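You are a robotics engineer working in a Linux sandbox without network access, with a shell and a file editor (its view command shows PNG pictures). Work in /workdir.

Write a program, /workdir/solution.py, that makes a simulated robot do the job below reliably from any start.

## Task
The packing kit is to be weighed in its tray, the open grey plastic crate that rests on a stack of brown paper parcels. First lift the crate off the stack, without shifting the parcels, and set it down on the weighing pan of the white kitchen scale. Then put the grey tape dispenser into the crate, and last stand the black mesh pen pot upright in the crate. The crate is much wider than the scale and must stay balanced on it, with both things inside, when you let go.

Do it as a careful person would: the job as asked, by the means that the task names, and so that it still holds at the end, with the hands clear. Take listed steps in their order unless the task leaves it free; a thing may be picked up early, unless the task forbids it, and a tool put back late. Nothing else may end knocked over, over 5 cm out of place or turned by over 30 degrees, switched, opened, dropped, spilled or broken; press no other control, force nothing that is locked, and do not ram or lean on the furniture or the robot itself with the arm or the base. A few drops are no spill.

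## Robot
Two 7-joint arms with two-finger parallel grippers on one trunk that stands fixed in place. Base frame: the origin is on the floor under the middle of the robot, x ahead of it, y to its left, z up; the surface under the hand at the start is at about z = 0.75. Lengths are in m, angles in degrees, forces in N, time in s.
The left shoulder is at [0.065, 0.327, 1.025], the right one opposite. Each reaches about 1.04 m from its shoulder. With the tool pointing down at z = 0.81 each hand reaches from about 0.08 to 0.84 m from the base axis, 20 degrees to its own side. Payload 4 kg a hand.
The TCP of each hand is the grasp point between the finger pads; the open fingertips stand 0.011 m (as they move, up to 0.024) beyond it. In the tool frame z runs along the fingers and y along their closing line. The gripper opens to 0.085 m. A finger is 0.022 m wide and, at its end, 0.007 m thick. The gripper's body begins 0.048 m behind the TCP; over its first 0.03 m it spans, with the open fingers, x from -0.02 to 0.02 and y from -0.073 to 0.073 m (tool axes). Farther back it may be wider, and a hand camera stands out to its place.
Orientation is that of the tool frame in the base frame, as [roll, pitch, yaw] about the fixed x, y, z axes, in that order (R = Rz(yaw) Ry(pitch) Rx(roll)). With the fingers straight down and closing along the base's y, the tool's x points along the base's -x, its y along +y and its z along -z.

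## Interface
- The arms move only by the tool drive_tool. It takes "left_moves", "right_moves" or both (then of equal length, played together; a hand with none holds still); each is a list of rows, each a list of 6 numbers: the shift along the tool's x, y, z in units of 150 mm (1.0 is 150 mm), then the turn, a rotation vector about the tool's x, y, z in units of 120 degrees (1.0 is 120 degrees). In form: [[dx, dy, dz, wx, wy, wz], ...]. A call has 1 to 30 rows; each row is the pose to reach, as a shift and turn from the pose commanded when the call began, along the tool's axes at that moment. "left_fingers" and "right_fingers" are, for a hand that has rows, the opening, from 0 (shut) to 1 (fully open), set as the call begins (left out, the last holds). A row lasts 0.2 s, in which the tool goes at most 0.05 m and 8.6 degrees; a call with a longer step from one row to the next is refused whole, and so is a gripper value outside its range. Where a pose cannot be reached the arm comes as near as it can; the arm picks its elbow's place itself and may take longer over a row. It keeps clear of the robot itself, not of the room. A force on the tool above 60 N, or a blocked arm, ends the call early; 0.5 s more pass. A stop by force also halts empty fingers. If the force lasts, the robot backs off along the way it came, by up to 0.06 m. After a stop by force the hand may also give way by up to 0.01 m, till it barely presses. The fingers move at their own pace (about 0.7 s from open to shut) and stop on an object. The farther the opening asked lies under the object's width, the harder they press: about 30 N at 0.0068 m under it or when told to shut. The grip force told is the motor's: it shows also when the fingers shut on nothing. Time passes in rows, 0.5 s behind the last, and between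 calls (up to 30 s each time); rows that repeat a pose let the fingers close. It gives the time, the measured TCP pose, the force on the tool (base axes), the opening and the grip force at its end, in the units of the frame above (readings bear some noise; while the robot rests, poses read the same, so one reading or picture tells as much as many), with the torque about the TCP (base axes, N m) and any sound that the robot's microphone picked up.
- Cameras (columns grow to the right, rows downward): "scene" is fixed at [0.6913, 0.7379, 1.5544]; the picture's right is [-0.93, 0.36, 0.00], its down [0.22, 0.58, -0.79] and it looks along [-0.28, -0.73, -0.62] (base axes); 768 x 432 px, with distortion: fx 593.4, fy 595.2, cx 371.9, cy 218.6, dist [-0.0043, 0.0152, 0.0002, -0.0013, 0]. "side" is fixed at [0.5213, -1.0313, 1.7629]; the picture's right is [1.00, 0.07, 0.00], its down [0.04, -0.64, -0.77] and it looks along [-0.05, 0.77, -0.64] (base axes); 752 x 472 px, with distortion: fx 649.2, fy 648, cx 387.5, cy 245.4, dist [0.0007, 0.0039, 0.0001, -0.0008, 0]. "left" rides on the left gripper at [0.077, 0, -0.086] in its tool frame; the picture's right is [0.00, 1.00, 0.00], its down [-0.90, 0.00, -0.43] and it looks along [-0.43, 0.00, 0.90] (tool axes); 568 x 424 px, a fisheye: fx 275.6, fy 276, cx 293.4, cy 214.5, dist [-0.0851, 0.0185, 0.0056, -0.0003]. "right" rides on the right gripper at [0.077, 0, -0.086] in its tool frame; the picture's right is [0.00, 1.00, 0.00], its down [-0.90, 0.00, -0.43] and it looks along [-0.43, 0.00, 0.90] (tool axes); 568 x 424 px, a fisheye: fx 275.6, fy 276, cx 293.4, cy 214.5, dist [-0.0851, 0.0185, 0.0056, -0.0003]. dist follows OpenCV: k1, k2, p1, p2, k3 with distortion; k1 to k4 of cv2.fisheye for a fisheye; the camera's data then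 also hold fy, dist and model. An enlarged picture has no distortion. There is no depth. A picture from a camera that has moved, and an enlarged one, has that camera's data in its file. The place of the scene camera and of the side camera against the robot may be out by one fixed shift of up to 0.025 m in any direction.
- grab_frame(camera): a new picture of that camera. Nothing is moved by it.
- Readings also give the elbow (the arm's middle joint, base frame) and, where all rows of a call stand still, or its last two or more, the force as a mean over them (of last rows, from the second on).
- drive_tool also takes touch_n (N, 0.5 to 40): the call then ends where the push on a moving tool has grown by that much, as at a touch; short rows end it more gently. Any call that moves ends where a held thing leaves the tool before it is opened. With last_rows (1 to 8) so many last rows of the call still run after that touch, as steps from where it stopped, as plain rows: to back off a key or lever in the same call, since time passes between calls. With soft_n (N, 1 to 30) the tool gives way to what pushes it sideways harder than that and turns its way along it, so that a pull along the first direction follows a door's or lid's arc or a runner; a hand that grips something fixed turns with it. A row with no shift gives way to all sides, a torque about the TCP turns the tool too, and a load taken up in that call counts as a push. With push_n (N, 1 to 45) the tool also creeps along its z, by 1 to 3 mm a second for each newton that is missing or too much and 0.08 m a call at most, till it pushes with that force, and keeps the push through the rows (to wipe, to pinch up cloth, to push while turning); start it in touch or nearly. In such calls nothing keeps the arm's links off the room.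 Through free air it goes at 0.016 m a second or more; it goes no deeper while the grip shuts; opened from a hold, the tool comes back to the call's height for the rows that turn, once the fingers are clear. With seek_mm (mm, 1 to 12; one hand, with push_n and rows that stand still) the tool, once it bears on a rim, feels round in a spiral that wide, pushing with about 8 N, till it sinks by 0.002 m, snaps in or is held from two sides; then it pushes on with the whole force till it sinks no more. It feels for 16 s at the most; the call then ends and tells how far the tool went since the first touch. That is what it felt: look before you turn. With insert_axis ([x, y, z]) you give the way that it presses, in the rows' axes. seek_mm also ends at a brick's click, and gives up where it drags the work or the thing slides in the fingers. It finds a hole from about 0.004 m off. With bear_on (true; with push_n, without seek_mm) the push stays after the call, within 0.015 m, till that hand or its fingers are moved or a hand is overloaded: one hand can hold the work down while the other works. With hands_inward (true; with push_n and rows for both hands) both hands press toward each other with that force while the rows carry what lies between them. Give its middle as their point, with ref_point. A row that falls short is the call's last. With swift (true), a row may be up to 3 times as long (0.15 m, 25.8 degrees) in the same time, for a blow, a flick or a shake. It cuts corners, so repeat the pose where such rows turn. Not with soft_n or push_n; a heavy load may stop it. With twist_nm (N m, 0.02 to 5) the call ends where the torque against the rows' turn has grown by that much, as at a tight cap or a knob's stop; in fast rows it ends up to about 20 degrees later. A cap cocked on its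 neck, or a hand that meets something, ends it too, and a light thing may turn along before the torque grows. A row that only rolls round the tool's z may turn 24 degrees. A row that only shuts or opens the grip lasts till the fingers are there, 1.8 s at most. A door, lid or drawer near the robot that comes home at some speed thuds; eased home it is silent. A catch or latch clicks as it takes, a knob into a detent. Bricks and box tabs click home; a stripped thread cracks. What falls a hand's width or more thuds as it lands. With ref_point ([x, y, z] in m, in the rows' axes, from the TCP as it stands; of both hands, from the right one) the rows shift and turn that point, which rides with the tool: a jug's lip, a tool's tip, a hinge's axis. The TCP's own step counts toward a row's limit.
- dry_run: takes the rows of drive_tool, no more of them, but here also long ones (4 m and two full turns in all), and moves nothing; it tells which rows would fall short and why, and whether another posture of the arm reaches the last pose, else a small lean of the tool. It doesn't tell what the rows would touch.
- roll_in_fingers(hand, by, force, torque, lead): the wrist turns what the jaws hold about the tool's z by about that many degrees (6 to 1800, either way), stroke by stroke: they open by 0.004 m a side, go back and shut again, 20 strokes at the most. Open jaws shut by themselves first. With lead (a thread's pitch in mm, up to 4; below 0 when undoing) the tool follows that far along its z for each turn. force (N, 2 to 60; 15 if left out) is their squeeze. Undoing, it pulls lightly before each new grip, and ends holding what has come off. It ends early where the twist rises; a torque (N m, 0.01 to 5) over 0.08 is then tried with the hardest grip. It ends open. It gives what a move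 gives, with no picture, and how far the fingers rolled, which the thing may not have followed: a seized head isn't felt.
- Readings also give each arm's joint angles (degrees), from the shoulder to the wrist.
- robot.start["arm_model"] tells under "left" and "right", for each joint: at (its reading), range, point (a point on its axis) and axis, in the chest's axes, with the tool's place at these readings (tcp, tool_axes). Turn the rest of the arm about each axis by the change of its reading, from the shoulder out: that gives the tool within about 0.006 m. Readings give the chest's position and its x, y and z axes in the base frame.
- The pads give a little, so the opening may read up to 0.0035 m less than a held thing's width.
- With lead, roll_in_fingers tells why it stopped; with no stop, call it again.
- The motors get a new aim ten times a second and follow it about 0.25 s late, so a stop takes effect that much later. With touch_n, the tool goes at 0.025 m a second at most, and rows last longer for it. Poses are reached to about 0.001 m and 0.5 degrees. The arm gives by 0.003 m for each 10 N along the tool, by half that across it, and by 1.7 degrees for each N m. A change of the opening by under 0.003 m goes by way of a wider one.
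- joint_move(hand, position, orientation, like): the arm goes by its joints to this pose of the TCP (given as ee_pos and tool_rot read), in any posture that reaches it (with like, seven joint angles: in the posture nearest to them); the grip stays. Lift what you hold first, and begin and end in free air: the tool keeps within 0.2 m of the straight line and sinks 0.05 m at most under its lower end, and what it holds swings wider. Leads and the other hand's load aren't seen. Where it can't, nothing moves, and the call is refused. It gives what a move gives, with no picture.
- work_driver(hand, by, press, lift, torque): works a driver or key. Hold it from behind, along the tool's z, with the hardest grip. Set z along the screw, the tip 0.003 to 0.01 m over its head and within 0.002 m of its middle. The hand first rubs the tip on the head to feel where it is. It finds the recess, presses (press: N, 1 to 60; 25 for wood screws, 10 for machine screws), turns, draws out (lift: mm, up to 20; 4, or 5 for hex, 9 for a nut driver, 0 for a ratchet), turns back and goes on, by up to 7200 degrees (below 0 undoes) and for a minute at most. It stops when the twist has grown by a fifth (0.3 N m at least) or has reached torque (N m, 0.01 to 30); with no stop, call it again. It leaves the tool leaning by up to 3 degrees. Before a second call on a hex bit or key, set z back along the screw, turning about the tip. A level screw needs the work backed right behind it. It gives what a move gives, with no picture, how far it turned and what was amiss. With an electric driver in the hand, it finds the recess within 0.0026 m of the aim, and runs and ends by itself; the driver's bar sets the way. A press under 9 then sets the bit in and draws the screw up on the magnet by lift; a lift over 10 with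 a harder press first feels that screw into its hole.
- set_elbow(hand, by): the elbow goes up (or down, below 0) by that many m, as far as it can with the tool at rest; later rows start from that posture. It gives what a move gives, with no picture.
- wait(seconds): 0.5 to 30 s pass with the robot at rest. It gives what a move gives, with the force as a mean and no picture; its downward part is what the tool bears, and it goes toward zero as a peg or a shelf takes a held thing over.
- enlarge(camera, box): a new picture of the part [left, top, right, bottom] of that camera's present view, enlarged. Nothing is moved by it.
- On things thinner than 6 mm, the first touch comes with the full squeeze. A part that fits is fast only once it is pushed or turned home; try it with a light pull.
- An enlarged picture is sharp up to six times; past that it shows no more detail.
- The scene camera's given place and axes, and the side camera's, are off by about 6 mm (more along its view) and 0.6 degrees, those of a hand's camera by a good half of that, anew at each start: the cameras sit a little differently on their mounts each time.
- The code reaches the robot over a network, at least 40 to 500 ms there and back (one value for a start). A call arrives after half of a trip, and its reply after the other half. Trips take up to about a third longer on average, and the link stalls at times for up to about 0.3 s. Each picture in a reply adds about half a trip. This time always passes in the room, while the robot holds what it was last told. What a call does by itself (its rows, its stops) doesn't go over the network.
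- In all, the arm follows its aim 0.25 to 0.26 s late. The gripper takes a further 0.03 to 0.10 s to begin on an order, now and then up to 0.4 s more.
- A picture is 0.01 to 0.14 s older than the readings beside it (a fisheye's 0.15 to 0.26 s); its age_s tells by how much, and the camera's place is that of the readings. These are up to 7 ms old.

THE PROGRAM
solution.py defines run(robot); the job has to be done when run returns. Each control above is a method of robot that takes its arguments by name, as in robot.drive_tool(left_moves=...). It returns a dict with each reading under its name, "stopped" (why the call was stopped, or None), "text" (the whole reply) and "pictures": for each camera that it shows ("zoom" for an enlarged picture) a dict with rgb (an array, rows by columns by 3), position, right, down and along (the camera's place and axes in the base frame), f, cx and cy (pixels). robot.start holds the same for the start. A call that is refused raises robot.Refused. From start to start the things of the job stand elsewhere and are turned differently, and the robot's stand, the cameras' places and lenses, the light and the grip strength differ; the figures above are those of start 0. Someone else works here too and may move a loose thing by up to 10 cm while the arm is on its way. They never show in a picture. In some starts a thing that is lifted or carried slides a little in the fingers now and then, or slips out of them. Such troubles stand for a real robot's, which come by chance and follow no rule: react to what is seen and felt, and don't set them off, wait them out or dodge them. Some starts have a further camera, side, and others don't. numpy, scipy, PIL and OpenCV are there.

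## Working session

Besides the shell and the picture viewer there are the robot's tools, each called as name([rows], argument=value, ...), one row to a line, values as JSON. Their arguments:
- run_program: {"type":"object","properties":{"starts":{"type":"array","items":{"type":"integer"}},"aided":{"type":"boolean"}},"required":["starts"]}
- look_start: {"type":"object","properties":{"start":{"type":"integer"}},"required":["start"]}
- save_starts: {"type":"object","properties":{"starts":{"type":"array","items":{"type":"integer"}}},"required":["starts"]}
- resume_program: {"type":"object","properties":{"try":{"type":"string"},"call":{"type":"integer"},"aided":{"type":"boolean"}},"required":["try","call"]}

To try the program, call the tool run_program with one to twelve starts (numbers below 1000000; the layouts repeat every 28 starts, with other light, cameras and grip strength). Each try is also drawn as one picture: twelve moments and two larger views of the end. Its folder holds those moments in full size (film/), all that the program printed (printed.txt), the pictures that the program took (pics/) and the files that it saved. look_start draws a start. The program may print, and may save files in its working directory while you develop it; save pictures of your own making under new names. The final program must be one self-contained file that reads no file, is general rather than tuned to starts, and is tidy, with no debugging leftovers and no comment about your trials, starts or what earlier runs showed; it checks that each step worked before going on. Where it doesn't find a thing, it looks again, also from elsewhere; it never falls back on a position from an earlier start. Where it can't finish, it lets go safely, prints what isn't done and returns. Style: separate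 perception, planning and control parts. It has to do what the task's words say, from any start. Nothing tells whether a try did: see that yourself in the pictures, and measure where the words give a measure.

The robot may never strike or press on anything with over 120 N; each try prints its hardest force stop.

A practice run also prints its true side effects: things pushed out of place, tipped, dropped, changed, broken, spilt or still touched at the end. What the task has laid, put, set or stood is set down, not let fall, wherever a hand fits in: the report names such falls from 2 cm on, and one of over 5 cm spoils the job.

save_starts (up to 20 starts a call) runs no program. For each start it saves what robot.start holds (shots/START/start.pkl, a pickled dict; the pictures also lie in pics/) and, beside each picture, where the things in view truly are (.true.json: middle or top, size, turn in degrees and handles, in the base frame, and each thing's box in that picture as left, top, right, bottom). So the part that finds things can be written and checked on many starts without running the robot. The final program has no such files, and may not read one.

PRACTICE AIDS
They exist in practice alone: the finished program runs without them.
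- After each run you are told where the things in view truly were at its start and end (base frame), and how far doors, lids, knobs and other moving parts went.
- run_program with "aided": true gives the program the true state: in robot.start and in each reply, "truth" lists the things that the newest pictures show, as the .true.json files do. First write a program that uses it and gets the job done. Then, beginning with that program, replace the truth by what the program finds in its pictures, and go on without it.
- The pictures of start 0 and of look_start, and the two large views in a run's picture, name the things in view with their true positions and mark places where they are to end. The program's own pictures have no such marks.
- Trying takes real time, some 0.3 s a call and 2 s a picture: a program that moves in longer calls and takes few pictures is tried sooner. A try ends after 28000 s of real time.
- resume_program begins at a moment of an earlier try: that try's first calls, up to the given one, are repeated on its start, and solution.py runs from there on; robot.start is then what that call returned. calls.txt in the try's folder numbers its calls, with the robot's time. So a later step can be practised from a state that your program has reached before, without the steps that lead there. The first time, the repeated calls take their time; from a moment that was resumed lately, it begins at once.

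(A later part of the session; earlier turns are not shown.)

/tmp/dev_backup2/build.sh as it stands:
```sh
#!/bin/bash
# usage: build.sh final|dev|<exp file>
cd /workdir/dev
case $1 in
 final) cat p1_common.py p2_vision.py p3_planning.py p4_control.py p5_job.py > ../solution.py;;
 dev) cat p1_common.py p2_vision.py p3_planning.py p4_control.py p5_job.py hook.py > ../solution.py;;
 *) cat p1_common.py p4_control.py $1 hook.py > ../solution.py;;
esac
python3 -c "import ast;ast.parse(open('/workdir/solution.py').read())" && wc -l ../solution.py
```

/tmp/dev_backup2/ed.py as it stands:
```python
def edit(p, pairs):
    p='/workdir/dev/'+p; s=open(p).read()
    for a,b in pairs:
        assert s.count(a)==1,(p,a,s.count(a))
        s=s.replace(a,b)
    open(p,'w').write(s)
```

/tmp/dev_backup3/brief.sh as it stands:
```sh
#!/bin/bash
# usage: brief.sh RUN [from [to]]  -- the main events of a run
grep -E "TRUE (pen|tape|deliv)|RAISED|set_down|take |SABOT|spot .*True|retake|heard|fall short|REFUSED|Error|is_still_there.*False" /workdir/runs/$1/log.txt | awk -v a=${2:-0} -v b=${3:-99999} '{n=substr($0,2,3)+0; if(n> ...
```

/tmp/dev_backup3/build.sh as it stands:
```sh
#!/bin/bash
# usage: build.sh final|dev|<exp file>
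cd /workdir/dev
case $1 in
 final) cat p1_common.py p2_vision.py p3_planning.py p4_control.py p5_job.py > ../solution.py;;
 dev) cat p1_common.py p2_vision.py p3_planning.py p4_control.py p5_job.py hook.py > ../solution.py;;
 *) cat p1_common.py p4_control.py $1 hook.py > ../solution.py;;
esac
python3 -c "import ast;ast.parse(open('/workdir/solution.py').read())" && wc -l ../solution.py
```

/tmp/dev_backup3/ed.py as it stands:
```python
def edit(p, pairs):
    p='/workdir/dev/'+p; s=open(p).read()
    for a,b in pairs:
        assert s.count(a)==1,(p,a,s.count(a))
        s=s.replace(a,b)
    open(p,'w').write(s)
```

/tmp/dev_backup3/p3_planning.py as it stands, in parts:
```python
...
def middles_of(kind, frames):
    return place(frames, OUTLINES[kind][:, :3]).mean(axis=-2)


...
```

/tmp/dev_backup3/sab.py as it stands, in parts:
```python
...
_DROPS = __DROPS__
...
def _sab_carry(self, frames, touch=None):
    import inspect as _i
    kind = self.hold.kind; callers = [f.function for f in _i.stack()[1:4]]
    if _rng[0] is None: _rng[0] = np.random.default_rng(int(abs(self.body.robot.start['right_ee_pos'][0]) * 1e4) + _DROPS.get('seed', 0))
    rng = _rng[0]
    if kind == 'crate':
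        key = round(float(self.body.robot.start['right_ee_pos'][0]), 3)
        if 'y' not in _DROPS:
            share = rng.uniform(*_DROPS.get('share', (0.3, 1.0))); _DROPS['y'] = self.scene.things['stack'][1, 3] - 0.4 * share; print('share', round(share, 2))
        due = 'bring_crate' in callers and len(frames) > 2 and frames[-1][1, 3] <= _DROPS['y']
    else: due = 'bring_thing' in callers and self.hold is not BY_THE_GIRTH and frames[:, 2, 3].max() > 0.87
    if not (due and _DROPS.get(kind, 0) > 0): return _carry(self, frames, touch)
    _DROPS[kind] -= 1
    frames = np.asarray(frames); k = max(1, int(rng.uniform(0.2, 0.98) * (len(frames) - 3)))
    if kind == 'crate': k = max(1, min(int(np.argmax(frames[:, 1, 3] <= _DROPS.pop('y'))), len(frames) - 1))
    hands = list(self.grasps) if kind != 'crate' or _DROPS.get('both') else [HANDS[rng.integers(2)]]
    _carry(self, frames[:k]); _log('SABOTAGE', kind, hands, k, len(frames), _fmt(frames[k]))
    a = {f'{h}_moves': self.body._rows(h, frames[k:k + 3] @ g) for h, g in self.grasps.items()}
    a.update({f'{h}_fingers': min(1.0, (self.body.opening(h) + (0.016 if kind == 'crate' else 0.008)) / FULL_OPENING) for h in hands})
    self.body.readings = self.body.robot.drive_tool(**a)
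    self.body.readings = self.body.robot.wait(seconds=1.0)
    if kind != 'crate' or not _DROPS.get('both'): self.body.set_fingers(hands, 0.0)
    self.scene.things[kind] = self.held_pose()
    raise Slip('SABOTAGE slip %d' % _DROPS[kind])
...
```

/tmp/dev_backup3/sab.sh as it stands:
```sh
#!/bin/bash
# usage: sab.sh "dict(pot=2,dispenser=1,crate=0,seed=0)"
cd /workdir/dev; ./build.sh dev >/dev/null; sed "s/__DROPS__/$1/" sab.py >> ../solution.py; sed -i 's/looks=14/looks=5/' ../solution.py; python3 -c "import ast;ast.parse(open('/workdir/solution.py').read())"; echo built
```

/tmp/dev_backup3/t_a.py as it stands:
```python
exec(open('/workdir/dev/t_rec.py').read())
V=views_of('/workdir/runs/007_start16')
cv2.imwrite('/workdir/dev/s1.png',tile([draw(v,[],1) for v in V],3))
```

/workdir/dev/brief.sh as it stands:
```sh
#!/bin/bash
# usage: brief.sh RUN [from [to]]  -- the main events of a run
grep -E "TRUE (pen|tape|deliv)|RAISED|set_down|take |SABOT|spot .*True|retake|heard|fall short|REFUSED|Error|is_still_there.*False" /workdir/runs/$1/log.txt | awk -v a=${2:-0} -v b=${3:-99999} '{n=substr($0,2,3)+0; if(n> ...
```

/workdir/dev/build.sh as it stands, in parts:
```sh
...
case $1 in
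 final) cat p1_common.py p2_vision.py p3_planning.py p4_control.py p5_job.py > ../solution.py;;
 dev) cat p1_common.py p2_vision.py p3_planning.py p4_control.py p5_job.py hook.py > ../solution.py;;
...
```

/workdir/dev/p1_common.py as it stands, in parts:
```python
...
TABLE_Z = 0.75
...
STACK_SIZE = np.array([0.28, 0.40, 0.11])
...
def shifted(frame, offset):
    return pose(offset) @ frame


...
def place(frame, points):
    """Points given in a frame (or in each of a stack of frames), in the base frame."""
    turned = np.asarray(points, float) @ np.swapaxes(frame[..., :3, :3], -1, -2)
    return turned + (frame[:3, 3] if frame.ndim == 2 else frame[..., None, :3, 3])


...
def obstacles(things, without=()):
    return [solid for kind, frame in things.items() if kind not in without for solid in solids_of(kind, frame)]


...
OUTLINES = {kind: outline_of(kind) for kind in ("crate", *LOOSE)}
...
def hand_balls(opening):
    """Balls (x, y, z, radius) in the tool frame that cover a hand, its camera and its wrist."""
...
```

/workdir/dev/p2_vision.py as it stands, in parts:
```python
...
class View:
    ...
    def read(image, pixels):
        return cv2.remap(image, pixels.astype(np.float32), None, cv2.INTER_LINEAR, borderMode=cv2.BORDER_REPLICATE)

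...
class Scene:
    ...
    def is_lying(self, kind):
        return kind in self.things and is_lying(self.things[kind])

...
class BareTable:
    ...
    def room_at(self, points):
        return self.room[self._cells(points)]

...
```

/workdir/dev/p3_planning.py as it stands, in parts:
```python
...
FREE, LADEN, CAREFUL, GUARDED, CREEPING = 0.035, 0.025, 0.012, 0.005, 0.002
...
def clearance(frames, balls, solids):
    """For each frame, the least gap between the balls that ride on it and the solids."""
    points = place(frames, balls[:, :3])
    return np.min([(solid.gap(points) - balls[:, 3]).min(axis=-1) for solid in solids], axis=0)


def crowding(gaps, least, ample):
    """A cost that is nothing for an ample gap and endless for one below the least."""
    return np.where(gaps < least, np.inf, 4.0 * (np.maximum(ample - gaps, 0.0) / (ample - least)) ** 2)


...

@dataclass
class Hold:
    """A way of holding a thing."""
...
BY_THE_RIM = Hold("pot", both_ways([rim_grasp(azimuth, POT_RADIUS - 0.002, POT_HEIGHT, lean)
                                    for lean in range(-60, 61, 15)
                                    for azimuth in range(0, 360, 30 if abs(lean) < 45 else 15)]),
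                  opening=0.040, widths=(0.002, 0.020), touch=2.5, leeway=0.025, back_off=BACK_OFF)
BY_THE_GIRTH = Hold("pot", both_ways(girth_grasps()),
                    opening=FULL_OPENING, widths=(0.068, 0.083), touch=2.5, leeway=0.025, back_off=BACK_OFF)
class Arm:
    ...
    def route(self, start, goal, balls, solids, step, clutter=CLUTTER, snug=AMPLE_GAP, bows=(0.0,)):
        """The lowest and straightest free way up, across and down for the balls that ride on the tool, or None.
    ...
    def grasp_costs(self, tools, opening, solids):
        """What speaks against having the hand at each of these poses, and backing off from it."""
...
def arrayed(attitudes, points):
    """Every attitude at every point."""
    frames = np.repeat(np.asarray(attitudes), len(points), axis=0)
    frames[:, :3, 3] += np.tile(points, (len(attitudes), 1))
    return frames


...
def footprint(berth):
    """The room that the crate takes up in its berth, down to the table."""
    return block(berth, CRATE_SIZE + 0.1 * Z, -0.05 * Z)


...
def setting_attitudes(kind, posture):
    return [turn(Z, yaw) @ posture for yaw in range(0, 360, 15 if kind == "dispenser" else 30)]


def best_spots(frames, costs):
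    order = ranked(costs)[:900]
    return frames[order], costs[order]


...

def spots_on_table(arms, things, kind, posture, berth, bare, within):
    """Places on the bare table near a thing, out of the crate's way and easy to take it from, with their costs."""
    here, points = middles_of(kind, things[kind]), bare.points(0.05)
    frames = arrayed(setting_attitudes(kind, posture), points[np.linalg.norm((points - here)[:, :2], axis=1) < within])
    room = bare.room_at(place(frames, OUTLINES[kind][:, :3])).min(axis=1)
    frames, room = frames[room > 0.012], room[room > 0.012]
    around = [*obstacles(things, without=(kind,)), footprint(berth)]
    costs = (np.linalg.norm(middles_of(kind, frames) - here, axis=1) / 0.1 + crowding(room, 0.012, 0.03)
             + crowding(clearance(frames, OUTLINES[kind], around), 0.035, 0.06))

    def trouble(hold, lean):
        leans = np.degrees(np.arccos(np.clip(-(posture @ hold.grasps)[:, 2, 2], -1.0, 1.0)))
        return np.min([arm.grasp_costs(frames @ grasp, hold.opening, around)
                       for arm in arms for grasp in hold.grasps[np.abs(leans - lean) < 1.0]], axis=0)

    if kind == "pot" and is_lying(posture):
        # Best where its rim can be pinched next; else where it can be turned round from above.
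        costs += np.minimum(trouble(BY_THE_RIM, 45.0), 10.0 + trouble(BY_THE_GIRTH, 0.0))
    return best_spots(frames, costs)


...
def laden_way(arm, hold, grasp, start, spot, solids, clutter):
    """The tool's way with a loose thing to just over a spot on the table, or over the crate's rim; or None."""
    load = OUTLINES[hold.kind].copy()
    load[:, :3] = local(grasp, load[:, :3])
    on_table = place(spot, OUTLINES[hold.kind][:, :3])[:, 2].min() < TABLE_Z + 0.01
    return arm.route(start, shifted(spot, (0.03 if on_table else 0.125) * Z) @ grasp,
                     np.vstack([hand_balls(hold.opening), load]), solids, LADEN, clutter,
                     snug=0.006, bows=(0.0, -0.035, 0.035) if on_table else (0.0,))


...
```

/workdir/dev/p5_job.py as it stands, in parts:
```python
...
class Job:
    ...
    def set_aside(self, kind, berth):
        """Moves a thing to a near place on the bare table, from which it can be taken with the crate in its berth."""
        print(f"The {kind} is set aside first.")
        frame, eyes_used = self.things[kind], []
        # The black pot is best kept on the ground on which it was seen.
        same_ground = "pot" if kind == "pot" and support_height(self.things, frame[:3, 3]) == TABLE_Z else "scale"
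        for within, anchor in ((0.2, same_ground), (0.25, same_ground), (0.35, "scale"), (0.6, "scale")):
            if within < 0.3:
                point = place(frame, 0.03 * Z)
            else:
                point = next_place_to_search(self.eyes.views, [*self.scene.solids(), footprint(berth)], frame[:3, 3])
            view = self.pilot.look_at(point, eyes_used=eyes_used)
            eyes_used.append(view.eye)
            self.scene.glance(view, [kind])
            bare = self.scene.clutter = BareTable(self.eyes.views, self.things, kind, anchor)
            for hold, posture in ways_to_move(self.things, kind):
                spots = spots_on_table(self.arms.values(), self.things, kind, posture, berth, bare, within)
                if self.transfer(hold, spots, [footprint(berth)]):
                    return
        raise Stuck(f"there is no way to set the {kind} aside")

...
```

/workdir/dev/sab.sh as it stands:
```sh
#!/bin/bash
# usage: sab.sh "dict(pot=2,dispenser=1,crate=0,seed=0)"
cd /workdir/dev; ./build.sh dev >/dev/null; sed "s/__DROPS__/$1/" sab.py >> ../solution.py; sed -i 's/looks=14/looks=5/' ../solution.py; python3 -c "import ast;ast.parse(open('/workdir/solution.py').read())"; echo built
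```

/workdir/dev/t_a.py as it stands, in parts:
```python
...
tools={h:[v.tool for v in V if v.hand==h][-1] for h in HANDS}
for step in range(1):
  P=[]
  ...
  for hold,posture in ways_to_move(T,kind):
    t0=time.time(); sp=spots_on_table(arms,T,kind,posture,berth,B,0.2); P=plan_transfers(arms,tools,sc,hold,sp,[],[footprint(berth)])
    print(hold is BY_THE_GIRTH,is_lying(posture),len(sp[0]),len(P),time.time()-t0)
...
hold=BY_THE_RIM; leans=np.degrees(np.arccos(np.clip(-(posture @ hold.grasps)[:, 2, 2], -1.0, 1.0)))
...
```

```bash
cd /workdir/dev; python3 - <<'E'
exec(open('ed.py').read())
s=open('p3_planning.py').read()
a=s.index("def spots_on_table("); b=s.index("@dataclass\nclass Transfer")
s=s[:a]+'''def spots_on_table(things, kind, posture, berth, bare, within):
    """Places on the bare table near a thing and out of the crate's way, with their costs."""
    here, points = middles_of(kind, things[kind]), bare.points(0.05)
    frames = arrayed(setting_attitudes(kind, posture), points[np.linalg.norm((points - here)[:, :2], axis=1) < within])
    room = bare.room_at(place(frames, OUTLINES[kind][:, :3])).min(axis=1)
    frames, room = frames[room > 0.012], room[room > 0.012]
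    gaps = clearance(frames, OUTLINES[kind], [*obstacles(things, without=(kind,)), footprint(berth)])
    return frames, crowding(room, 0.012, 0.03) + crowding(gaps, 0.035, 0.06)


def spots_on_parcels(things, kind, posture):
    """Places round the middle of the stack's top, with their costs, which are endless while something is there."""
    top = list(product((-0.04, 0.0, 0.04), (-0.09, -0.03, 0.03), [STACK_SIZE[2]]))
    frames = arrayed(setting_attitudes(kind, posture), place(things["stack"], top))
    return frames, crowding(clearance(frames, OUTLINES[kind], obstacles(things, without=(kind, "stack"))), 0.02, 0.03)


def spots_aside(arms, things, kind, posture, berth, bare, within):
    """Places where a thing can wait for its turn or for a new grasp, with their costs."""
    def trouble(hold, lean):
        leans = np.degrees(np.arccos(np.clip(-(posture @ hold.grasps)[:, 2, 2], -1.0, 1.0)))
        return np.min([arm.grasp_costs(frames @ grasp, hold.opening, around)
                       for arm in arms for grasp in hold.grasps[np.abs(leans - lean) < 1.0]], axis=0)

    frames, costs = map(np.concatenate, zip(spots_on_table(things, kind, posture, berth, bare, within),
                                            spots_on_parcels(things, kind, posture)))
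    costs += np.linalg.norm(middles_of(kind, frames) - middles_of(kind, things[kind]), axis=1) / 0.1
    if kind == "pot" and is_lying(posture):
        # Best where its rim can be pinched next; else where it can be turned round from above.
        around = [*obstacles(things, without=(kind,)), footprint(berth)]
        costs += np.minimum(trouble(BY_THE_RIM, 45.0), 15.0 + trouble(BY_THE_GIRTH, 0.0))
    return best_spots(frames, costs)


'''+s[b:]
open('p3_planning.py','w').write(s)
edit('p3_planning.py',[("""    on_table = place(spot, OUTLINES[hold.kind][:, :3])[:, 2].min() < TABLE_Z + 0.01
    return arm.route(start, shifted(spot, (0.03 if on_table else 0.125) * Z) @ grasp,
                     np.vstack([hand_balls(hold.opening), load]), solids, LADEN, clutter,
                     snug=0.006, bows=(0.0, -0.035, 0.035) if on_table else (0.0,))
""","""    into_crate = 0.01 < place(spot, OUTLINES[hold.kind][:, :3])[:, 2].min() - TABLE_Z < 0.06
    return arm.route(start, shifted(spot, (0.125 if into_crate else 0.03) * Z) @ grasp,
                     np.vstack([hand_balls(hold.opening), load]), solids, LADEN, clutter,
                     snug=0.006, bows=(0.0,) if into_crate else (0.0, -0.035, 0.035))
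"""),("with a loose thing to just over a spot on the table, or over the crate's rim; or None.","with a loose thing to just over a spot, or over the rim if that is in the crate; or None.")])
edit('p5_job.py',[("spots_on_table(","spots_aside("),("to a near place on the bare table, from which","to a near and bare place, from which")])
E
sed -i 's/spots_on_table/spots_aside/g' t_a.py t_aside.py; sed -i 's/range(1)/range(4)/; /^posture=postures/,$d' t_a.py; python3 t_a.py; python3 t_aside.py; cat t_pick.py
```

```text
False
False False 900 0 0.10444784164428711
True False 900 0 0.29232168197631836
True True 216 14 3.9524710178375244
-> [0.5  0.27 0.9 ] [0. 1. 0.] 43.48121060855149
into crate 38.54639867139147
023_start9 pot [0.68 0.05] 180 ['l d17 t30 h15', 'l d16 t60 h11', 'l d20 t30 h14'] 2.8s
023_start25 dispenser [ 0.39 -0.37] 314 ['r d2 t78 h3', 'r d3 t57 h3', 'r d4 t72 h3'] 0.8s
023_start25 pot [0.68 0.12] 216 ['l d17 t60 h3', 'l d17 t60 h3', 'l d17 t30 h3'] 2.3s
023_start24 dispenser [ 0.34 -0.34] 510 ['r d14 t1 h3', 'r d14 t16 h3', 'r d14 t31 h3'] 1.0s
023_start24 pot [0.61 0.15] 416 ['l d14 t60 h3', 'l d14 t90 h3', 'l d13 t30 h3'] 2.1s
023_start20 pot [ 0.65 -0.11] 24 ['l d20 t30 h9', 'l d20 t60 h9', 'l d20 t30 h15'] 1.2s
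019_start4 pot [0.67 0.06] 212 ['l d17 t30 h14', 'l d17 t60 h14', 'l d16 t60 h14'] 2.3s
018_start22 dispenser [ 0.52 -0.41] 900 ['r d12 t1 h3', 'r d8 t61 h3', 'r d12 t14 h3'] 1.2s
017_start11 pot [0.67 0.03] 224 ['l d17 t60 h14', 'l d18 t60 h14', 'l d16 t60 h14'] 2.9s
016_start7 pot [0.77 0.07] 184 ['l d16 t60 h6', 'l d16 t30 h3', 'l d16 t30 h5'] 3.1s
016_start2 pot [0.65 0.15] 312 ['l d14 t30 h3', 'l d14 t60 h3', 'l d14 t60 h3'] 2.0s
016_start1 pot [0.69 0.04] 220 ['l d17 t30 h11', 'l d17 t60 h11', 'l d17 t60 h14'] 2.8s
013_start18 pot [0.62 0.18] 336 ['l d15 t60 h3', 'l d14 t90 h3', 'l d15 t90 h5'] 1.7s
012_start16 dispenser [ 0.49 -0.41] 582 ['r d13 t2 h3', 'r d12 t13 h3', 'r d12 t17 h3'] 0.9s
012_start16 pot [ 0.7  -0.15] 24 [] 0.5s
012_start15 pot [0.7 0.1] 152 ['l d18 t60 h14', 'l d18 t60 h14', 'l d20 t90 h14'] 3.0s
012_start0 dispenser [ 0.32 -0.35] 206 ['r d14 t7 h3', 'r d15 t8 h3', 'r d16 t23 h3'] 0.7s
exec(open('/workdir/dev/lib.py').read())
def lying_cases(n,inside,seed=0):
    rng=np.random.default_rng(seed); cache={}
    while n:
        i=int(rng.integers(28))
        if i not in cache:
            T=truth(i); st=pickle.load(open(f'/workdir/shots/{i}/start.pkl','rb')); T['crate']=plan_berth(T); arms=[Arm(h,st) for h in HANDS]; cache[i]=T,arms
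        T,arms=cache[i]; T=dict(T); p0=T.pop('pot')[:3,3]
        T['dispenser']=level_pose(*(place(T['scale'],PAN_MIDDLE)+(0.012,-0.04,0.012)),rng.uniform(0,360))
        if inside: p=place(T['crate'],(rng.normal(0,.05),rng.normal(0.06,.04),CRATE_FLOOR))
        else: p=p0+rng.uniform(0,0.6)*(T['crate'][:3,3]-p0)+(*rng.normal(0,.05,2),0); p[2]=0.75
        if abs(support_height(T,p)-p[2])>0.002: continue
        f=level_pose(*p,rng.uniform(0,360))@postures('pot')[1]; sol=[s for k in T for s in solids_of(k,T[k])[(k=='crate' and inside):] if not(inside and k=='scale')]
        pts=np.array([(*q[:2],z,0) for q in OUTLINES['pot'][::2] for z in (0,.025,.05,.075,.098)])
        if clearance(f,pts,sol)<0: continue
        d=f[:3,1]*rng.choice((-1,1))*0.001
        for k in range(int(rng.exponential(80))):
            if clearance(shifted(f,d),pts,sol)<0: break
            f=shifted(f,d)
        if k and clearance(f,pts,sol)<0.0012 and rng.random()<0.6:
            c=place(f,pts[:,:3]); g=np.min([q.gap(c) for q in sol],0); pv=c[g.argmin()]; sg=np.sign(np.cross(middles_of('pot',f)-pv,d)[2])
            for k in range(50):
                f2=pose(pv)@turn(Z,sg)@pose(-pv)@f
                while -0.002<clearance(f2,pts,sol)<0: f2=shifted(f2,-0.3*d)
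                if clearance(f2,pts,sol)<0 or middles_of('pot',f2)@d<middles_of('pot',f)@d-1e-8: break
                f=f2
        T['pot']=f; n-=1; yield i,T,arms,clearance(f,pts,sol)
if __name__=='__main__':
  G=BY_THE_GIRTH.grasps; print(len(G),sorted({(round(float(g[2,3]),2),int(round(np.degrees(np.arcsin(-g[2,2]))))) for g in G}))
  for inside in (1,0):
    rows=[]
    for i,T,arms,gap in lying_cases(100,inside):
        o=[pick_options(arms,T,h) for h in (BY_THE_RIM,BY_THE_GIRTH)]
        rows.append([bool(o[0]),bool(o[1]),any(-g[2,2]>0.45 for _,_,g in o[1]),gap<0.002])
    r=np.array(rows); print('inside' if inside else 'table','rim, girth, girth-leaning, flush',r.mean(0).round(2),'any',r[:,:2].any(1).mean(),'uprightable',r[:,[0,2]].any(1).mean())
```

```bash
cd /workdir/dev; python3 - <<'E'
exec(open('ed.py').read())
edit('sab.py',[("and frames[:, 2, 3].max() > 0.87","and frames[:, 2, 3].max() > 0.85 and rng.random() < _DROPS.get('p', 0.45)"),("rng.uniform(0.2, 0.98) * (len(frames) - 3)","rng.uniform(0.0, 0.98) * (len(frames) - 1)")])
E
./build.sh dev
```

```text
2185 ../solution.py
```

run_program(starts=[9,16,11], aided=true)

```text
start 9: the program ran to its end; ended at 293 s after 112 calls; force stops 0; side effects: none; picture: runs/024_start9/film.png
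truly, at the start (base frame, m): delivery crate middle [0.46, 0.3, 0.92], turned -90.0 degrees; kitchen scale pan top [0.508, -0.1, 0.768], turned -90.0 degrees; tape dispenser middle [0.41, -0.52, 0.786], turned -98.0 degrees; crate top [0.46, 0.3, 0.872], turned -90.0 degrees; pen pot middle [0.685, 0.053, 0.799], turned -145.0 degrees; wrapped pack of box blanks middle [0.46, 0.3, 0.832], turned -90.0 degrees; kitchen scale tare button middle [0.404, -0.155, 0.769], slid to -0.0 (shut 0.0, open 0.002); kitchen scale middle [0.49, -0.1, 0.759], turned -90.0 degrees; wrapped pack of box blanks middle [0.46, 0.3, 0.777], turned -90.0 degrees
truly, at the end (base frame, m): delivery crate middle [0.561, -0.102, 0.828], turned -81.0 degrees; kitchen scale pan top [0.508, -0.1, 0.768], turned -90.0 degrees; tape dispenser middle [0.524, -0.136, 0.816], turned -90.0 degrees; crate top [0.561, -0.102, 0.78], turned -81.0 degrees; pen pot middle [0.529, 0.0, 0.829], turned 144.0 degrees; wrapped pack of box blanks middle [0.46, 0.3, 0.832], turned -90.0 degrees
truly, parts that move: kitchen scale tare button slides from 0 (shut) to 2 (open) mm: -0 at the start, -0 to -0 on the way, -0 at the end; desk fan vanes turns from 0 (shut) to 180 (open) degrees: -0 at the start, -0 to -0 on the way, -0 at the end; desk fan speed dial turns from 0 (shut) to 120 (open) degrees: 0 at the start, 0 to 0 on the way, 0 at the end; top green box blank tuck flap turns from 90 (shut) to 0 (open) degrees: -0.1 at the start, -0.1 to -0.1 on the way, -0.1 at the end; top green box blank left dust flap turns from 90 (shut) to 0 (open) degrees: 0 at the start, 0 to 0 on the way, 0 at the end; top green box blank left back hook flap turns from 90 (shut) to 0 (open) degrees: -0 at the start, -0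 to -0 on the way, -0 at the end; green box blank left back hook flap turns from 90 (shut) to 0 (open) degrees: -0 at the start, -0 to -0 on the way, -0 at the end; green box blank left back hook flap turns from 90 (shut) to 0 (open) degrees: -0 at the start, -0 to -0 on the way, -0 at the end
The pot is set aside first.
Done: the kit stands in its crate on the scale.

start 16: the program ran to its end; ended at 349 s after 133 calls; force stops 0; side effects: none; picture: runs/024_start16/film.png
truly, at the start (base frame, m): delivery crate middle [0.46, 0.25, 0.92], turned -90.0 degrees; kitchen scale pan top [0.508, -0.15, 0.768], turned -90.0 degrees; tape dispenser middle [0.493, -0.41, 0.786], turned -92.0 degrees; crate top [0.46, 0.25, 0.872], turned -90.0 degrees; pen pot middle [0.7, -0.151, 0.799], turned 87.0 degrees; wrapped pack of box blanks middle [0.46, 0.25, 0.832], turned -90.0 degrees; kitchen scale tare button middle [0.404, -0.205, 0.769], slid to -0.0 (shut 0.0, open 0.002); wrapped pack of box blanks middle [0.46, 0.25, 0.777], turned -90.0 degrees; kitchen scale middle [0.49, -0.15, 0.759], turned -90.0 degrees; desk fan vanes middle [0.843, -0.14, 1.015], turned to -0.0 degrees (shut 0.0, open 180.0)
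truly, at the end (base frame, m): delivery crate middle [0.557, -0.152, 0.828], turned -80.0 degrees; kitchen scale pan top [0.508, -0.15, 0.768], turned -90.0 degrees; tape dispenser middle [0.52, -0.19, 0.816], turned -45.0 degrees; crate top [0.557, -0.152, 0.78], turned -80.0 degrees; pen pot middle [0.542, -0.065, 0.829], turned 88.0 degrees; ink pad middle [0.599, -0.555, 0.757], turned -90.0 degrees
truly, parts that move: kitchen scale tare button slides from 0 (shut) to 2 (open) mm: -0 at the start, -0 to -0 on the way, -0 at the end; desk fan vanes turns from 0 (shut) to 180 (open) degrees: -0 at the start, -0 to -0 on the way, -0 at the end; desk fan speed dial turns from 0 (shut) to 120 (open) degrees: 0 at the start, 0 to 0 on the way, 0 at the end; ink pad lid turns from 0 (shut) to 180 (open) degrees: 180 at the start, 180 to 180 on the way, 180 at the end; green box blank tuck flap turns from 90 (shut) to 0 (open) degrees: 0 at the start, 0 to 0 on the way, 0 at the end; top green box blank tuck flap turns from 90 (shut) to 0 (open) degrees: -0.1 at the start, -0.1 to -0.1 on the way, -0.1 at the end; green box blank right dust flap turns from 90 (shut) to 0 (open) degrees: -0 at the start, -0 to -0 on the way, -0 at the end; top green box blank right dust flap turns from 90 (shut) to 0 (open) degrees: -0 at the start, -0 to -0 on the way, -0 at the end
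The dispenser is set aside first.
The pot is set aside first.
Setback: the dispenser has moved.
Done: the kit stands in its crate on the scale.

start 11: the program ran to its end; ended at 346 s after 121 calls; force stops 0; side effects: none; picture: runs/024_start11/film.png
truly, at the start (base frame, m): delivery crate middle [0.46, 0.25, 0.92], turned -90.0 degrees; kitchen scale pan top [0.508, -0.15, 0.768], turned -90.0 degrees; tape dispenser middle [0.383, -0.604, 0.786], turned 62.0 degrees; crate top [0.46, 0.25, 0.872], turned -90.0 degrees; pen pot middle [0.669, 0.034, 0.799], turned -171.0 degrees; wrapped pack of box blanks middle [0.46, 0.25, 0.832], turned -90.0 degrees; wrapped pack of box blanks middle [0.46, 0.25, 0.777], turned -90.0 degrees; kitchen scale tare button middle [0.404, -0.205, 0.769], slid to -0.0 (shut 0.0, open 0.002); kitchen scale middle [0.49, -0.15, 0.759], turned -90.0 degrees
truly, at the end (base frame, m): delivery crate middle [0.559, -0.151, 0.828], turned -81.0 degrees; kitchen scale pan top [0.508, -0.15, 0.768], turned -90.0 degrees; tape dispenser middle [0.517, -0.189, 0.816], turned 75.0 degrees; crate top [0.559, -0.151, 0.78], turned -81.0 degrees; pen pot middle [0.543, -0.051, 0.829], turned 92.0 degrees; ink pad middle [0.599, -0.555, 0.757], turned -90.0 degrees
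truly, parts that move: kitchen scale tare button slides from 0 (shut) to 2 (open) mm: -0 at the start, -0 to -0 on the way, -0 at the end; desk fan vanes turns from 0 (shut) to 180 (open) degrees: -0 at the start, -0 to -0 on the way, -0 at the end; desk fan speed dial turns from 0 (shut) to 120 (open) degrees: 0 at the start, 0 to 0 on the way, 0 at the end; top green box blank tuck flap turns from 90 (shut) to 0 (open) degrees: -0.1 at the start, -0.1 to -0.1 on the way, -0.1 at the end; green box blank tuck flap turns from 90 (shut) to 0 (open) degrees: 0 at the start, 0 to 0 on the way, 0 at the end; top green box blank left dust flap turns from 90 (shut) to 0 (open) degrees: 0 at the start, 0 to 0 on the way, 0 at the end; top green box blank left back hook flap turns from 90 (shut) to 0 (open) degrees: -0 at the start, -0 to -0 on the way, -0 at the end; green box blank left back hook flap turns from 90 (shut) to 0 (open) degrees: -0 at the start, -0 to -0 on the way, -0 at the end
The pot is set aside first.
Done: the kit stands in its crate on the scale.
```

```bash
cd /workdir/dev; ls -t ../runs | head -4; rm -rf /tmp/dev_backup4; cp -r /workdir/dev /tmp/dev_backup4; grep -c "" p*.py; ./sab.sh "dict(pot=1,seed=3)"; tail -32 ../solution.py | head -8
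```

```text
024_start16
024_start11
024_start9
023_start9
p1_common.py:237
p2_vision.py:851
p3_planning.py:437
p4_control.py:360
p5_job.py:232
built
        _log(_tb.format_exc()); print(_tb.format_exc()[-700:])
# ---- development only: lets things fall on purpose, to practise the recovery ----
_DROPS = dict(pot=1,seed=3)
Job.REPEATS_ALLOWED = 3
Job.find.__closure__  # traced
_rng = [None]
_carry = Porter.carry
def _sab_carry(self, frames, touch=None):
```

run_program(starts=[4,8,19,23,12], aided=true)

```text
start 4: the program ran to its end; ended at 367 s after 142 calls; force stops 0; side effects: none; picture: runs/025_start4/film.png
truly, at the start (base frame, m): delivery crate middle [0.46, 0.3, 0.92], turned -90.0 degrees; kitchen scale pan top [0.508, -0.1, 0.768], turned -90.0 degrees; tape dispenser middle [0.389, -0.372, 0.786], turned 14.0 degrees; crate top [0.46, 0.3, 0.872], turned -90.0 degrees; pen pot middle [0.673, 0.058, 0.799], turned -135.0 degrees; wrapped pack of box blanks middle [0.46, 0.3, 0.832], turned -90.0 degrees; kitchen scale tare button middle [0.404, -0.155, 0.769], slid to -0.0 (shut 0.0, open 0.002); kitchen scale middle [0.49, -0.1, 0.759], turned -90.0 degrees; wrapped pack of box blanks middle [0.46, 0.3, 0.777], turned -90.0 degrees; desk fan vanes middle [0.843, -0.09, 1.015], turned to -0.0 degrees (shut 0.0, open 180.0); order card middle [0.6, -0.35, 0.75], turned -88.0 degrees
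truly, at the end (base frame, m): delivery crate middle [0.562, -0.1, 0.828], turned -80.0 degrees; kitchen scale pan top [0.508, -0.1, 0.768], turned -90.0 degrees; tape dispenser middle [0.535, -0.134, 0.816], turned 15.0 degrees; crate top [0.562, -0.1, 0.78], turned -80.0 degrees; pen pot middle [0.506, -0.033, 0.829], turned -106.0 degrees; wrapped pack of box blanks middle [0.46, 0.3, 0.832], turned -90.0 degrees
truly, parts that move: kitchen scale tare button slides from 0 (shut) to 2 (open) mm: -0 at the start, -0 to -0 on the way, -0 at the end; desk fan vanes turns from 0 (shut) to 180 (open) degrees: -0 at the start, -0 to -0 on the way, -0 at the end; desk fan speed dial turns from 0 (shut) to 120 (open) degrees: 0 at the start, 0 to 0 on the way, 0 at the end; top green box blank tuck flap turns from 90 (shut) to 0 (open) degrees: -0.1 at the start, -0.1 to -0.1 on the way, -0.1 at the end; green box blank tuck flap turns from 90 (shut) to 0 (open) degrees: 0 at the start, 0 to 0 on the way, 0 at the end; top green box blank left dust flap turns from 90 (shut) to 0 (open) degrees: 0 at the start, 0 to 0 on the way, 0 at the end; top green box blank left back hook flap turns from 90 (shut) to 0 (open) degrees: -0 at the start, -0 to -0 on the way, -0 at the end; green box blank left back hook flap turns from 90 (shut) to 0 (open) degrees: -0 at the start, -0 to -0 on the way, -0 at the end
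The pot is set aside first.
Setback: SABOTAGE slip 0.
The pot is set aside first.
share 0.47
Done: the kit stands in its crate on the scale.

start 8: the program ran to its end; ended at 315 s after 128 calls; force stops 0; side effects: none; picture: runs/025_start8/film.png
truly, at the start (base frame, m): delivery crate middle [0.51, 0.35, 0.92], turned -90.0 degrees; kitchen scale pan top [0.558, -0.05, 0.768], turned -90.0 degrees; tape dispenser middle [0.394, -0.461, 0.786], turned -147.0 degrees; crate top [0.51, 0.35, 0.872], turned -90.0 degrees; pen pot middle [0.791, 0.207, 0.799], turned -165.0 degrees; wrapped pack of box blanks middle [0.51, 0.35, 0.832], turned -90.0 degrees; wrapped pack of box blanks middle [0.51, 0.35, 0.777], turned -90.0 degrees; kitchen scale tare button middle [0.454, -0.105, 0.769], slid to -0.0 (shut 0.0, open 0.002); kitchen scale middle [0.54, -0.05, 0.759], turned -90.0 degrees
truly, at the end (base frame, m): delivery crate middle [0.61, -0.051, 0.828], turned -80.0 degrees; kitchen scale pan top [0.558, -0.05, 0.768], turned -90.0 degrees; tape dispenser middle [0.572, -0.088, 0.816], turned -105.0 degrees; crate top [0.61, -0.051, 0.78], turned -80.0 degrees; pen pot middle [0.523, 0.04, 0.829], turned -180.0 degrees; wrapped pack of box blanks middle [0.51, 0.35, 0.832], turned -90.0 degrees
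truly, parts that move: kitchen scale tare button slides from 0 (shut) to 2 (open) mm: -0 at the start, -0 to -0 on the way, -0 at the end; desk fan vanes turns from 0 (shut) to 180 (open) degrees: -0 at the start, -0 to -0 on the way, -0 at the end; top green box blank tuck flap turns from 90 (shut) to 0 (open) degrees: -0.1 at the start, -0.1 to -0.1 on the way, -0.1 at the end; top green box blank left dust flap turns from 90 (shut) to 0 (open) degrees: 0 at the start, 0 to 0 on the way, 0 at the end; top green box blank lid turns from 90 (shut) to 0 (open) degrees: 0 at the start, 0 to 0 on the way, 0 at the end; top green box blank right dust flap turns from 90 (shut) to 0 (open) degrees: -0 at the start, -0 to -0 on the way, -0 at the end; green box blank right dust flap turns from 90 (shut) to 0 (open) degrees: -0 at the start, -0 to -0 on the way, -0 at the end; green box blank right dust flap turns from 90 (shut) to 0 (open) degrees: -0 at the start, -0 to -0 on the way, -0 at the end
share 0.44
Setback: SABOTAGE slip 0.
Done: the kit stands in its crate on the scale.

start 19: the program ran to its end; ended at 306 s after 168 calls; force stops 0; side effects: none; picture: runs/025_start19/film.png
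truly, at the start (base frame, m): delivery crate middle [0.51, 0.3, 0.92], turned -90.0 degrees; kitchen scale pan top [0.558, -0.1, 0.768], turned -90.0 degrees; tape dispenser middle [0.523, -0.529, 0.786], turned 47.0 degrees; crate top [0.51, 0.3, 0.872], turned -90.0 degrees; pen pot middle [0.79, 0.146, 0.799], turned -113.0 degrees; wrapped pack of box blanks middle [0.51, 0.3, 0.832], turned -90.0 degrees; wrapped pack of box blanks middle [0.51, 0.3, 0.777], turned -90.0 degrees; kitchen scale tare button middle [0.454, -0.155, 0.769], slid to -0.0 (shut 0.0, open 0.002); kitchen scale middle [0.54, -0.1, 0.759], turned -90.0 degrees
truly, at the end (base frame, m): delivery crate middle [0.608, -0.103, 0.828], turned -80.0 degrees; kitchen scale pan top [0.558, -0.1, 0.768], turned -90.0 degrees; tape dispenser middle [0.57, -0.141, 0.816], turned 75.0 degrees; crate top [0.608, -0.103, 0.78], turned -80.0 degrees; pen pot middle [0.592, -0.002, 0.829], turned -58.0 degrees; wrapped pack of box blanks middle [0.51, 0.3, 0.832], turned -90.0 degrees
truly, parts that move: kitchen scale tare button slides from 0 (shut) to 2 (open) mm: -0 at the start, -0 to -0 on the way, -0 at the end; desk fan vanes turns from 0 (shut) to 180 (open) degrees: -0 at the start, -0 to -0 on the way, -0 at the end; top green box blank tuck flap turns from 90 (shut) to 0 (open) degrees: -0.1 at the start, -0.1 to -0.1 on the way, -0.1 at the end; green box blank tuck flap turns from 90 (shut) to 0 (open) degrees: 0 at the start, -0.1 to 0 on the way, -0.1 at the end; top green box blank left dust flap turns from 90 (shut) to 0 (open) degrees: 0 at the start, 0 to 0 on the way, 0 at the end; top green box blank lid turns from 90 (shut) to 0 (open) degrees: 0 at the start, 0 to 0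 on the way, 0 at the end; top green box blank right dust flap turns from 90 (shut) to 0 (open) degrees: -0 at the start, -0 to -0 on the way, -0 at the end; green box blank right dust flap turns from 90 (shut) to 0 (open) degrees: -0 at the start, -0 to -0 on the way, -0 at the end
share 0.44
Setback: the dispenser has moved.
Setback: SABOTAGE slip 0.
Done: the kit stands in its crate on the scale.

start 23: the program ran to its end; ended at 550 s after 316 calls; force stops 0; side effects: none; picture: runs/025_start23/film.png
truly, at the start (base frame, m): delivery crate middle [0.46, 0.3, 0.92], turned -90.0 degrees; kitchen scale pan top [0.508, -0.1, 0.768], turned -90.0 degrees; tape dispenser middle [0.343, -0.526, 0.786], turned 79.0 degrees; crate top [0.46, 0.3, 0.872], turned -90.0 degrees; pen pot middle [0.823, 0.188, 0.799], turned 53.0 degrees; wrapped pack of box blanks middle [0.46, 0.3, 0.832], turned -90.0 degrees; wrapped pack of box blanks middle [0.46, 0.3, 0.777], turned -90.0 degrees; kitchen scale tare button middle [0.404, -0.155, 0.769], slid to -0.0 (shut 0.0, open 0.002); kitchen scale middle [0.49, -0.1, 0.759], turned -90.0 degrees
truly, at the end (base frame, m): delivery crate middle [0.561, -0.101, 0.828], turned -81.0 degrees; kitchen scale pan top [0.508, -0.1, 0.768], turned -90.0 degrees; tape dispenser middle [0.519, -0.139, 0.816], turned 75.0 degrees; crate top [0.561, -0.101, 0.78], turned -81.0 degrees; pen pot middle [0.565, 0.004, 0.829], turned -72.0 degrees; wrapped pack of box blanks middle [0.46, 0.3, 0.832], turned -90.0 degrees
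truly, parts that move: kitchen scale tare button slides from 0 (shut) to 2 (open) mm: -0 at the start, -0 to -0 on the way, -0 at the end; desk fan vanes turns from 0 (shut) to 180 (open) degrees: -0 at the start, -0 to -0 on the way, -0 at the end; desk fan speed dial turns from 0 (shut) to 120 (open) degrees: 0 at the start, 0 to 0 on the way, 0 at the end; top green box blank tuck flap turns from 90 (shut) to 0 (open) degrees: -0.1 at the start, -0.1 to -0.1 on the way, -0.1 at the end; green box blank tuck flap turns from 90 (shut) to 0 (open) degrees: 0 at the start, -0.1 to 0 on the way, 0 at the end; top green box blank right dust flap turns from 90 (shut) to 0 (open) degrees: -0 at the start, -0 to -0 on the way, -0 at the end; green box blank right dust flap turns from 90 (shut) to 0 (open) degrees: -0 at the start, -0 to -0 on the way, -0 at the end; green box blank right dust flap turns from 90 (shut) to 0 (open) degrees: -0 at the start, -0 to -0 on the way, -0 at the end
share 0.66
Setback: SABOTAGE slip 0.
The pot is set aside first.
Done: the kit stands in its crate on the scale.

start 12: the program ran to its end; ended at 323 s after 138 calls; force stops 0; side effects: none; picture: runs/025_start12/film.png
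truly, at the start (base frame, m): delivery crate middle [0.46, 0.3, 0.92], turned -90.0 degrees; kitchen scale pan top [0.508, -0.1, 0.768], turned -90.0 degrees; tape dispenser middle [0.406, -0.569, 0.786], turned -40.0 degrees; crate top [0.46, 0.3, 0.872], turned -90.0 degrees; pen pot middle [0.825, 0.159, 0.799], turned 75.0 degrees; wrapped pack of box blanks middle [0.46, 0.3, 0.832], turned -90.0 degrees; wrapped pack of box blanks middle [0.46, 0.3, 0.777], turned -90.0 degrees; kitchen scale tare button middle [0.404, -0.155, 0.769], slid to -0.0 (shut 0.0, open 0.002); kitchen scale middle [0.49, -0.1, 0.759], turned -90.0 degrees
truly, at the end (base frame, m): delivery crate middle [0.557, -0.101, 0.828], turned -81.0 degrees; kitchen scale pan top [0.508, -0.1, 0.768], turned -90.0 degrees; tape dispenser middle [0.516, -0.135, 0.816], turned -45.0 degrees; crate top [0.557, -0.101, 0.78], turned -81.0 degrees; pen pot middle [0.542, -0.01, 0.829], turned 73.0 degrees; wrapped pack of box blanks middle [0.46, 0.3, 0.832], turned -90.0 degrees
truly, parts that move: kitchen scale tare button slides from 0 (shut) to 2 (open) mm: -0 at the start, -0 to -0 on the way, -0 at the end; desk fan vanes turns from 0 (shut) to 180 (open) degrees: -0 at the start, -0 to -0 on the way, -0 at the end; desk fan speed dial turns from 0 (shut) to 120 (open) degrees: 0 at the start, 0 to 0 on the way, 0 at the end; top green box blank tuck flap turns from 90 (shut) to 0 (open) degrees: -0.1 at the start, -0.1 to -0.1 on the way, -0.1 at the end; top green box blank right dust flap turns from 90 (shut) to 0 (open) degrees: -0 at the start, -0 to -0 on the way, -0 at the end; green box blank right dust flap turns from 90 (shut) to 0 (open) degrees: -0 at the start, -0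 to -0 on the way, -0 at the end; green box blank right dust flap turns from 90 (shut) to 0 (open) degrees: -0 at the start, -0 to -0 on the way, -0 at the end; top green box blank lid turns from 90 (shut) to 0 (open) degrees: 0 at the start, 0 to 0 on the way, 0 at the end
share 0.73
Setback: the pot isn't between the fingers.
Setback: the pot has moved.
Setback: SABOTAGE slip 0.
Done: the kit stands in its crate on the scale.
```

```bash
cd /workdir/dev; for s in 4 8 19 23 12; do echo "== $s"; ./brief.sh 025_start$s | sed -n '/SABOTAGE pot/,$p' | grep -v "delivery crate" | head -16; done
```

```text
== 4
[ 21 83.9] SABOTAGE pot ['left'] 1 9 (0.672,0.058,0.777 y-4.3 t0.0)
[ 24 89.1] bring_thing RAISED Slip('SABOTAGE slip 0')
[ 30 99.9] TRUE pen pot [0.674, 0.054, 0.799] -144.0 0
[ 39 99.9] spot pot -> True 2.5s
[ 43 111.0] take pot
[ 50 135.4] set_down (0.760,0.150,0.750 y60.0 t0.0)
[ 58 155.2] TRUE pen pot [0.762, 0.151, 0.799] -78.0 0
[ 59 155.2] take crate
[ 68 179.1] set_down (0.561,-0.098,0.768 y9.0 t0.0)
[ 94 227.9] take dispenser
[101 249.2] set_down (0.535,-0.134,0.780 y15.0 t0.0)
[112 281.1] TRUE tape dispenser [0.535, -0.134, 0.816] 15.0 0
[115 292.8] take pot
[122 310.8] set_down (0.503,-0.032,0.780 y30.0 t0.0)
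[131 340.5] TRUE pen pot [0.506, -0.033, 0.829] -106.0 0
== 8
[ 69 201.5] SABOTAGE pot ['left'] 6 8 (0.791,0.207,0.846 y3.4 t0.0)
[ 70 202.7] ! ['heard: thud']
[ 72 206.4] bring_thing RAISED Slip('SABOTAGE slip 0')
[ 78 216.4] TRUE pen pot [0.824, 0.235, 0.799] -174.0 0
[ 99 227.0] spot pot -> True 2.2s
[100 227.0] take pot
[107 252.8] set_down (0.520,0.041,0.780 y0.0 t0.0)
[117 282.2] TRUE pen pot [0.523, 0.04, 0.829] -180.0 0
== 19
[ 74 190.6] SABOTAGE pot ['left'] 5 8 (0.616,0.051,0.930 y-37.1 t3.7)
[ 77 195.1] bring_thing RAISED Slip('SABOTAGE slip 0')
[ 83 205.4] TRUE pen pot [0.656, 0.014, 0.82] -170.0 90
[ 92 205.4] spot pot -> True 2.6s
[132 239.6] take pot
[148 260.0] set_down (0.593,0.001,0.780 y60.0 t0.0)
[159 287.6] TRUE pen pot [0.592, -0.002, 0.829] -58.0 0
== 23
[ 69 198.0] SABOTAGE pot ['left'] 2 10 (0.822,0.187,0.915 y4.1 t0.0)
[ 70 199.9] ! ['heard: thud']
[ 72 203.8] bring_thing RAISED Slip('SABOTAGE slip 0')
[ 78 214.0] TRUE pen pot [0.747, 0.003, 0.79] 166.0 90
[ 87 214.0] spot pot -> True 2.6s
[112 235.6] take pot-girth
[126 269.0] set_down (0.482,0.250,0.900 y-120.0 t90.0)
[137 298.3] TRUE tape dispenser [0.51, -0.145, 0.816] 80.0 0
[137 298.3] TRUE pen pot [0.461, 0.208, 0.9] 150.0 90
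[146 298.3] spot pot -> True 3.2s
[173 340.7] take pot
[188 363.9] set_down (0.543,0.002,0.780 y90.0 t0.0)
[198 390.9] TRUE pen pot [0.543, 0.002, 0.829] -67.0 0
[206 404.2] take crate
[214 425.6] set_down (0.560,-0.100,0.768 y9.0 t0.0)
[216 431.9] TRUE tape dispenser [0.511, -0.142, 0.938] 80.0 0
== 12
[ 78 212.3] SABOTAGE pot ['left'] 2 9 (0.887,0.173,0.791 y4.3 t0.0)
[ 81 217.1] bring_thing RAISED Slip('SABOTAGE slip 0')
[ 87 226.6] TRUE pen pot [0.884, 0.159, 0.799] 74.0 0
[ 96 226.6] spot pot -> True 2.3s
[109 235.2] take pot
[116 257.7] set_down (0.543,-0.010,0.780 y0.0 t0.0)
[125 286.8] TRUE pen pot [0.542, -0.01, 0.829] 73.0 0
```

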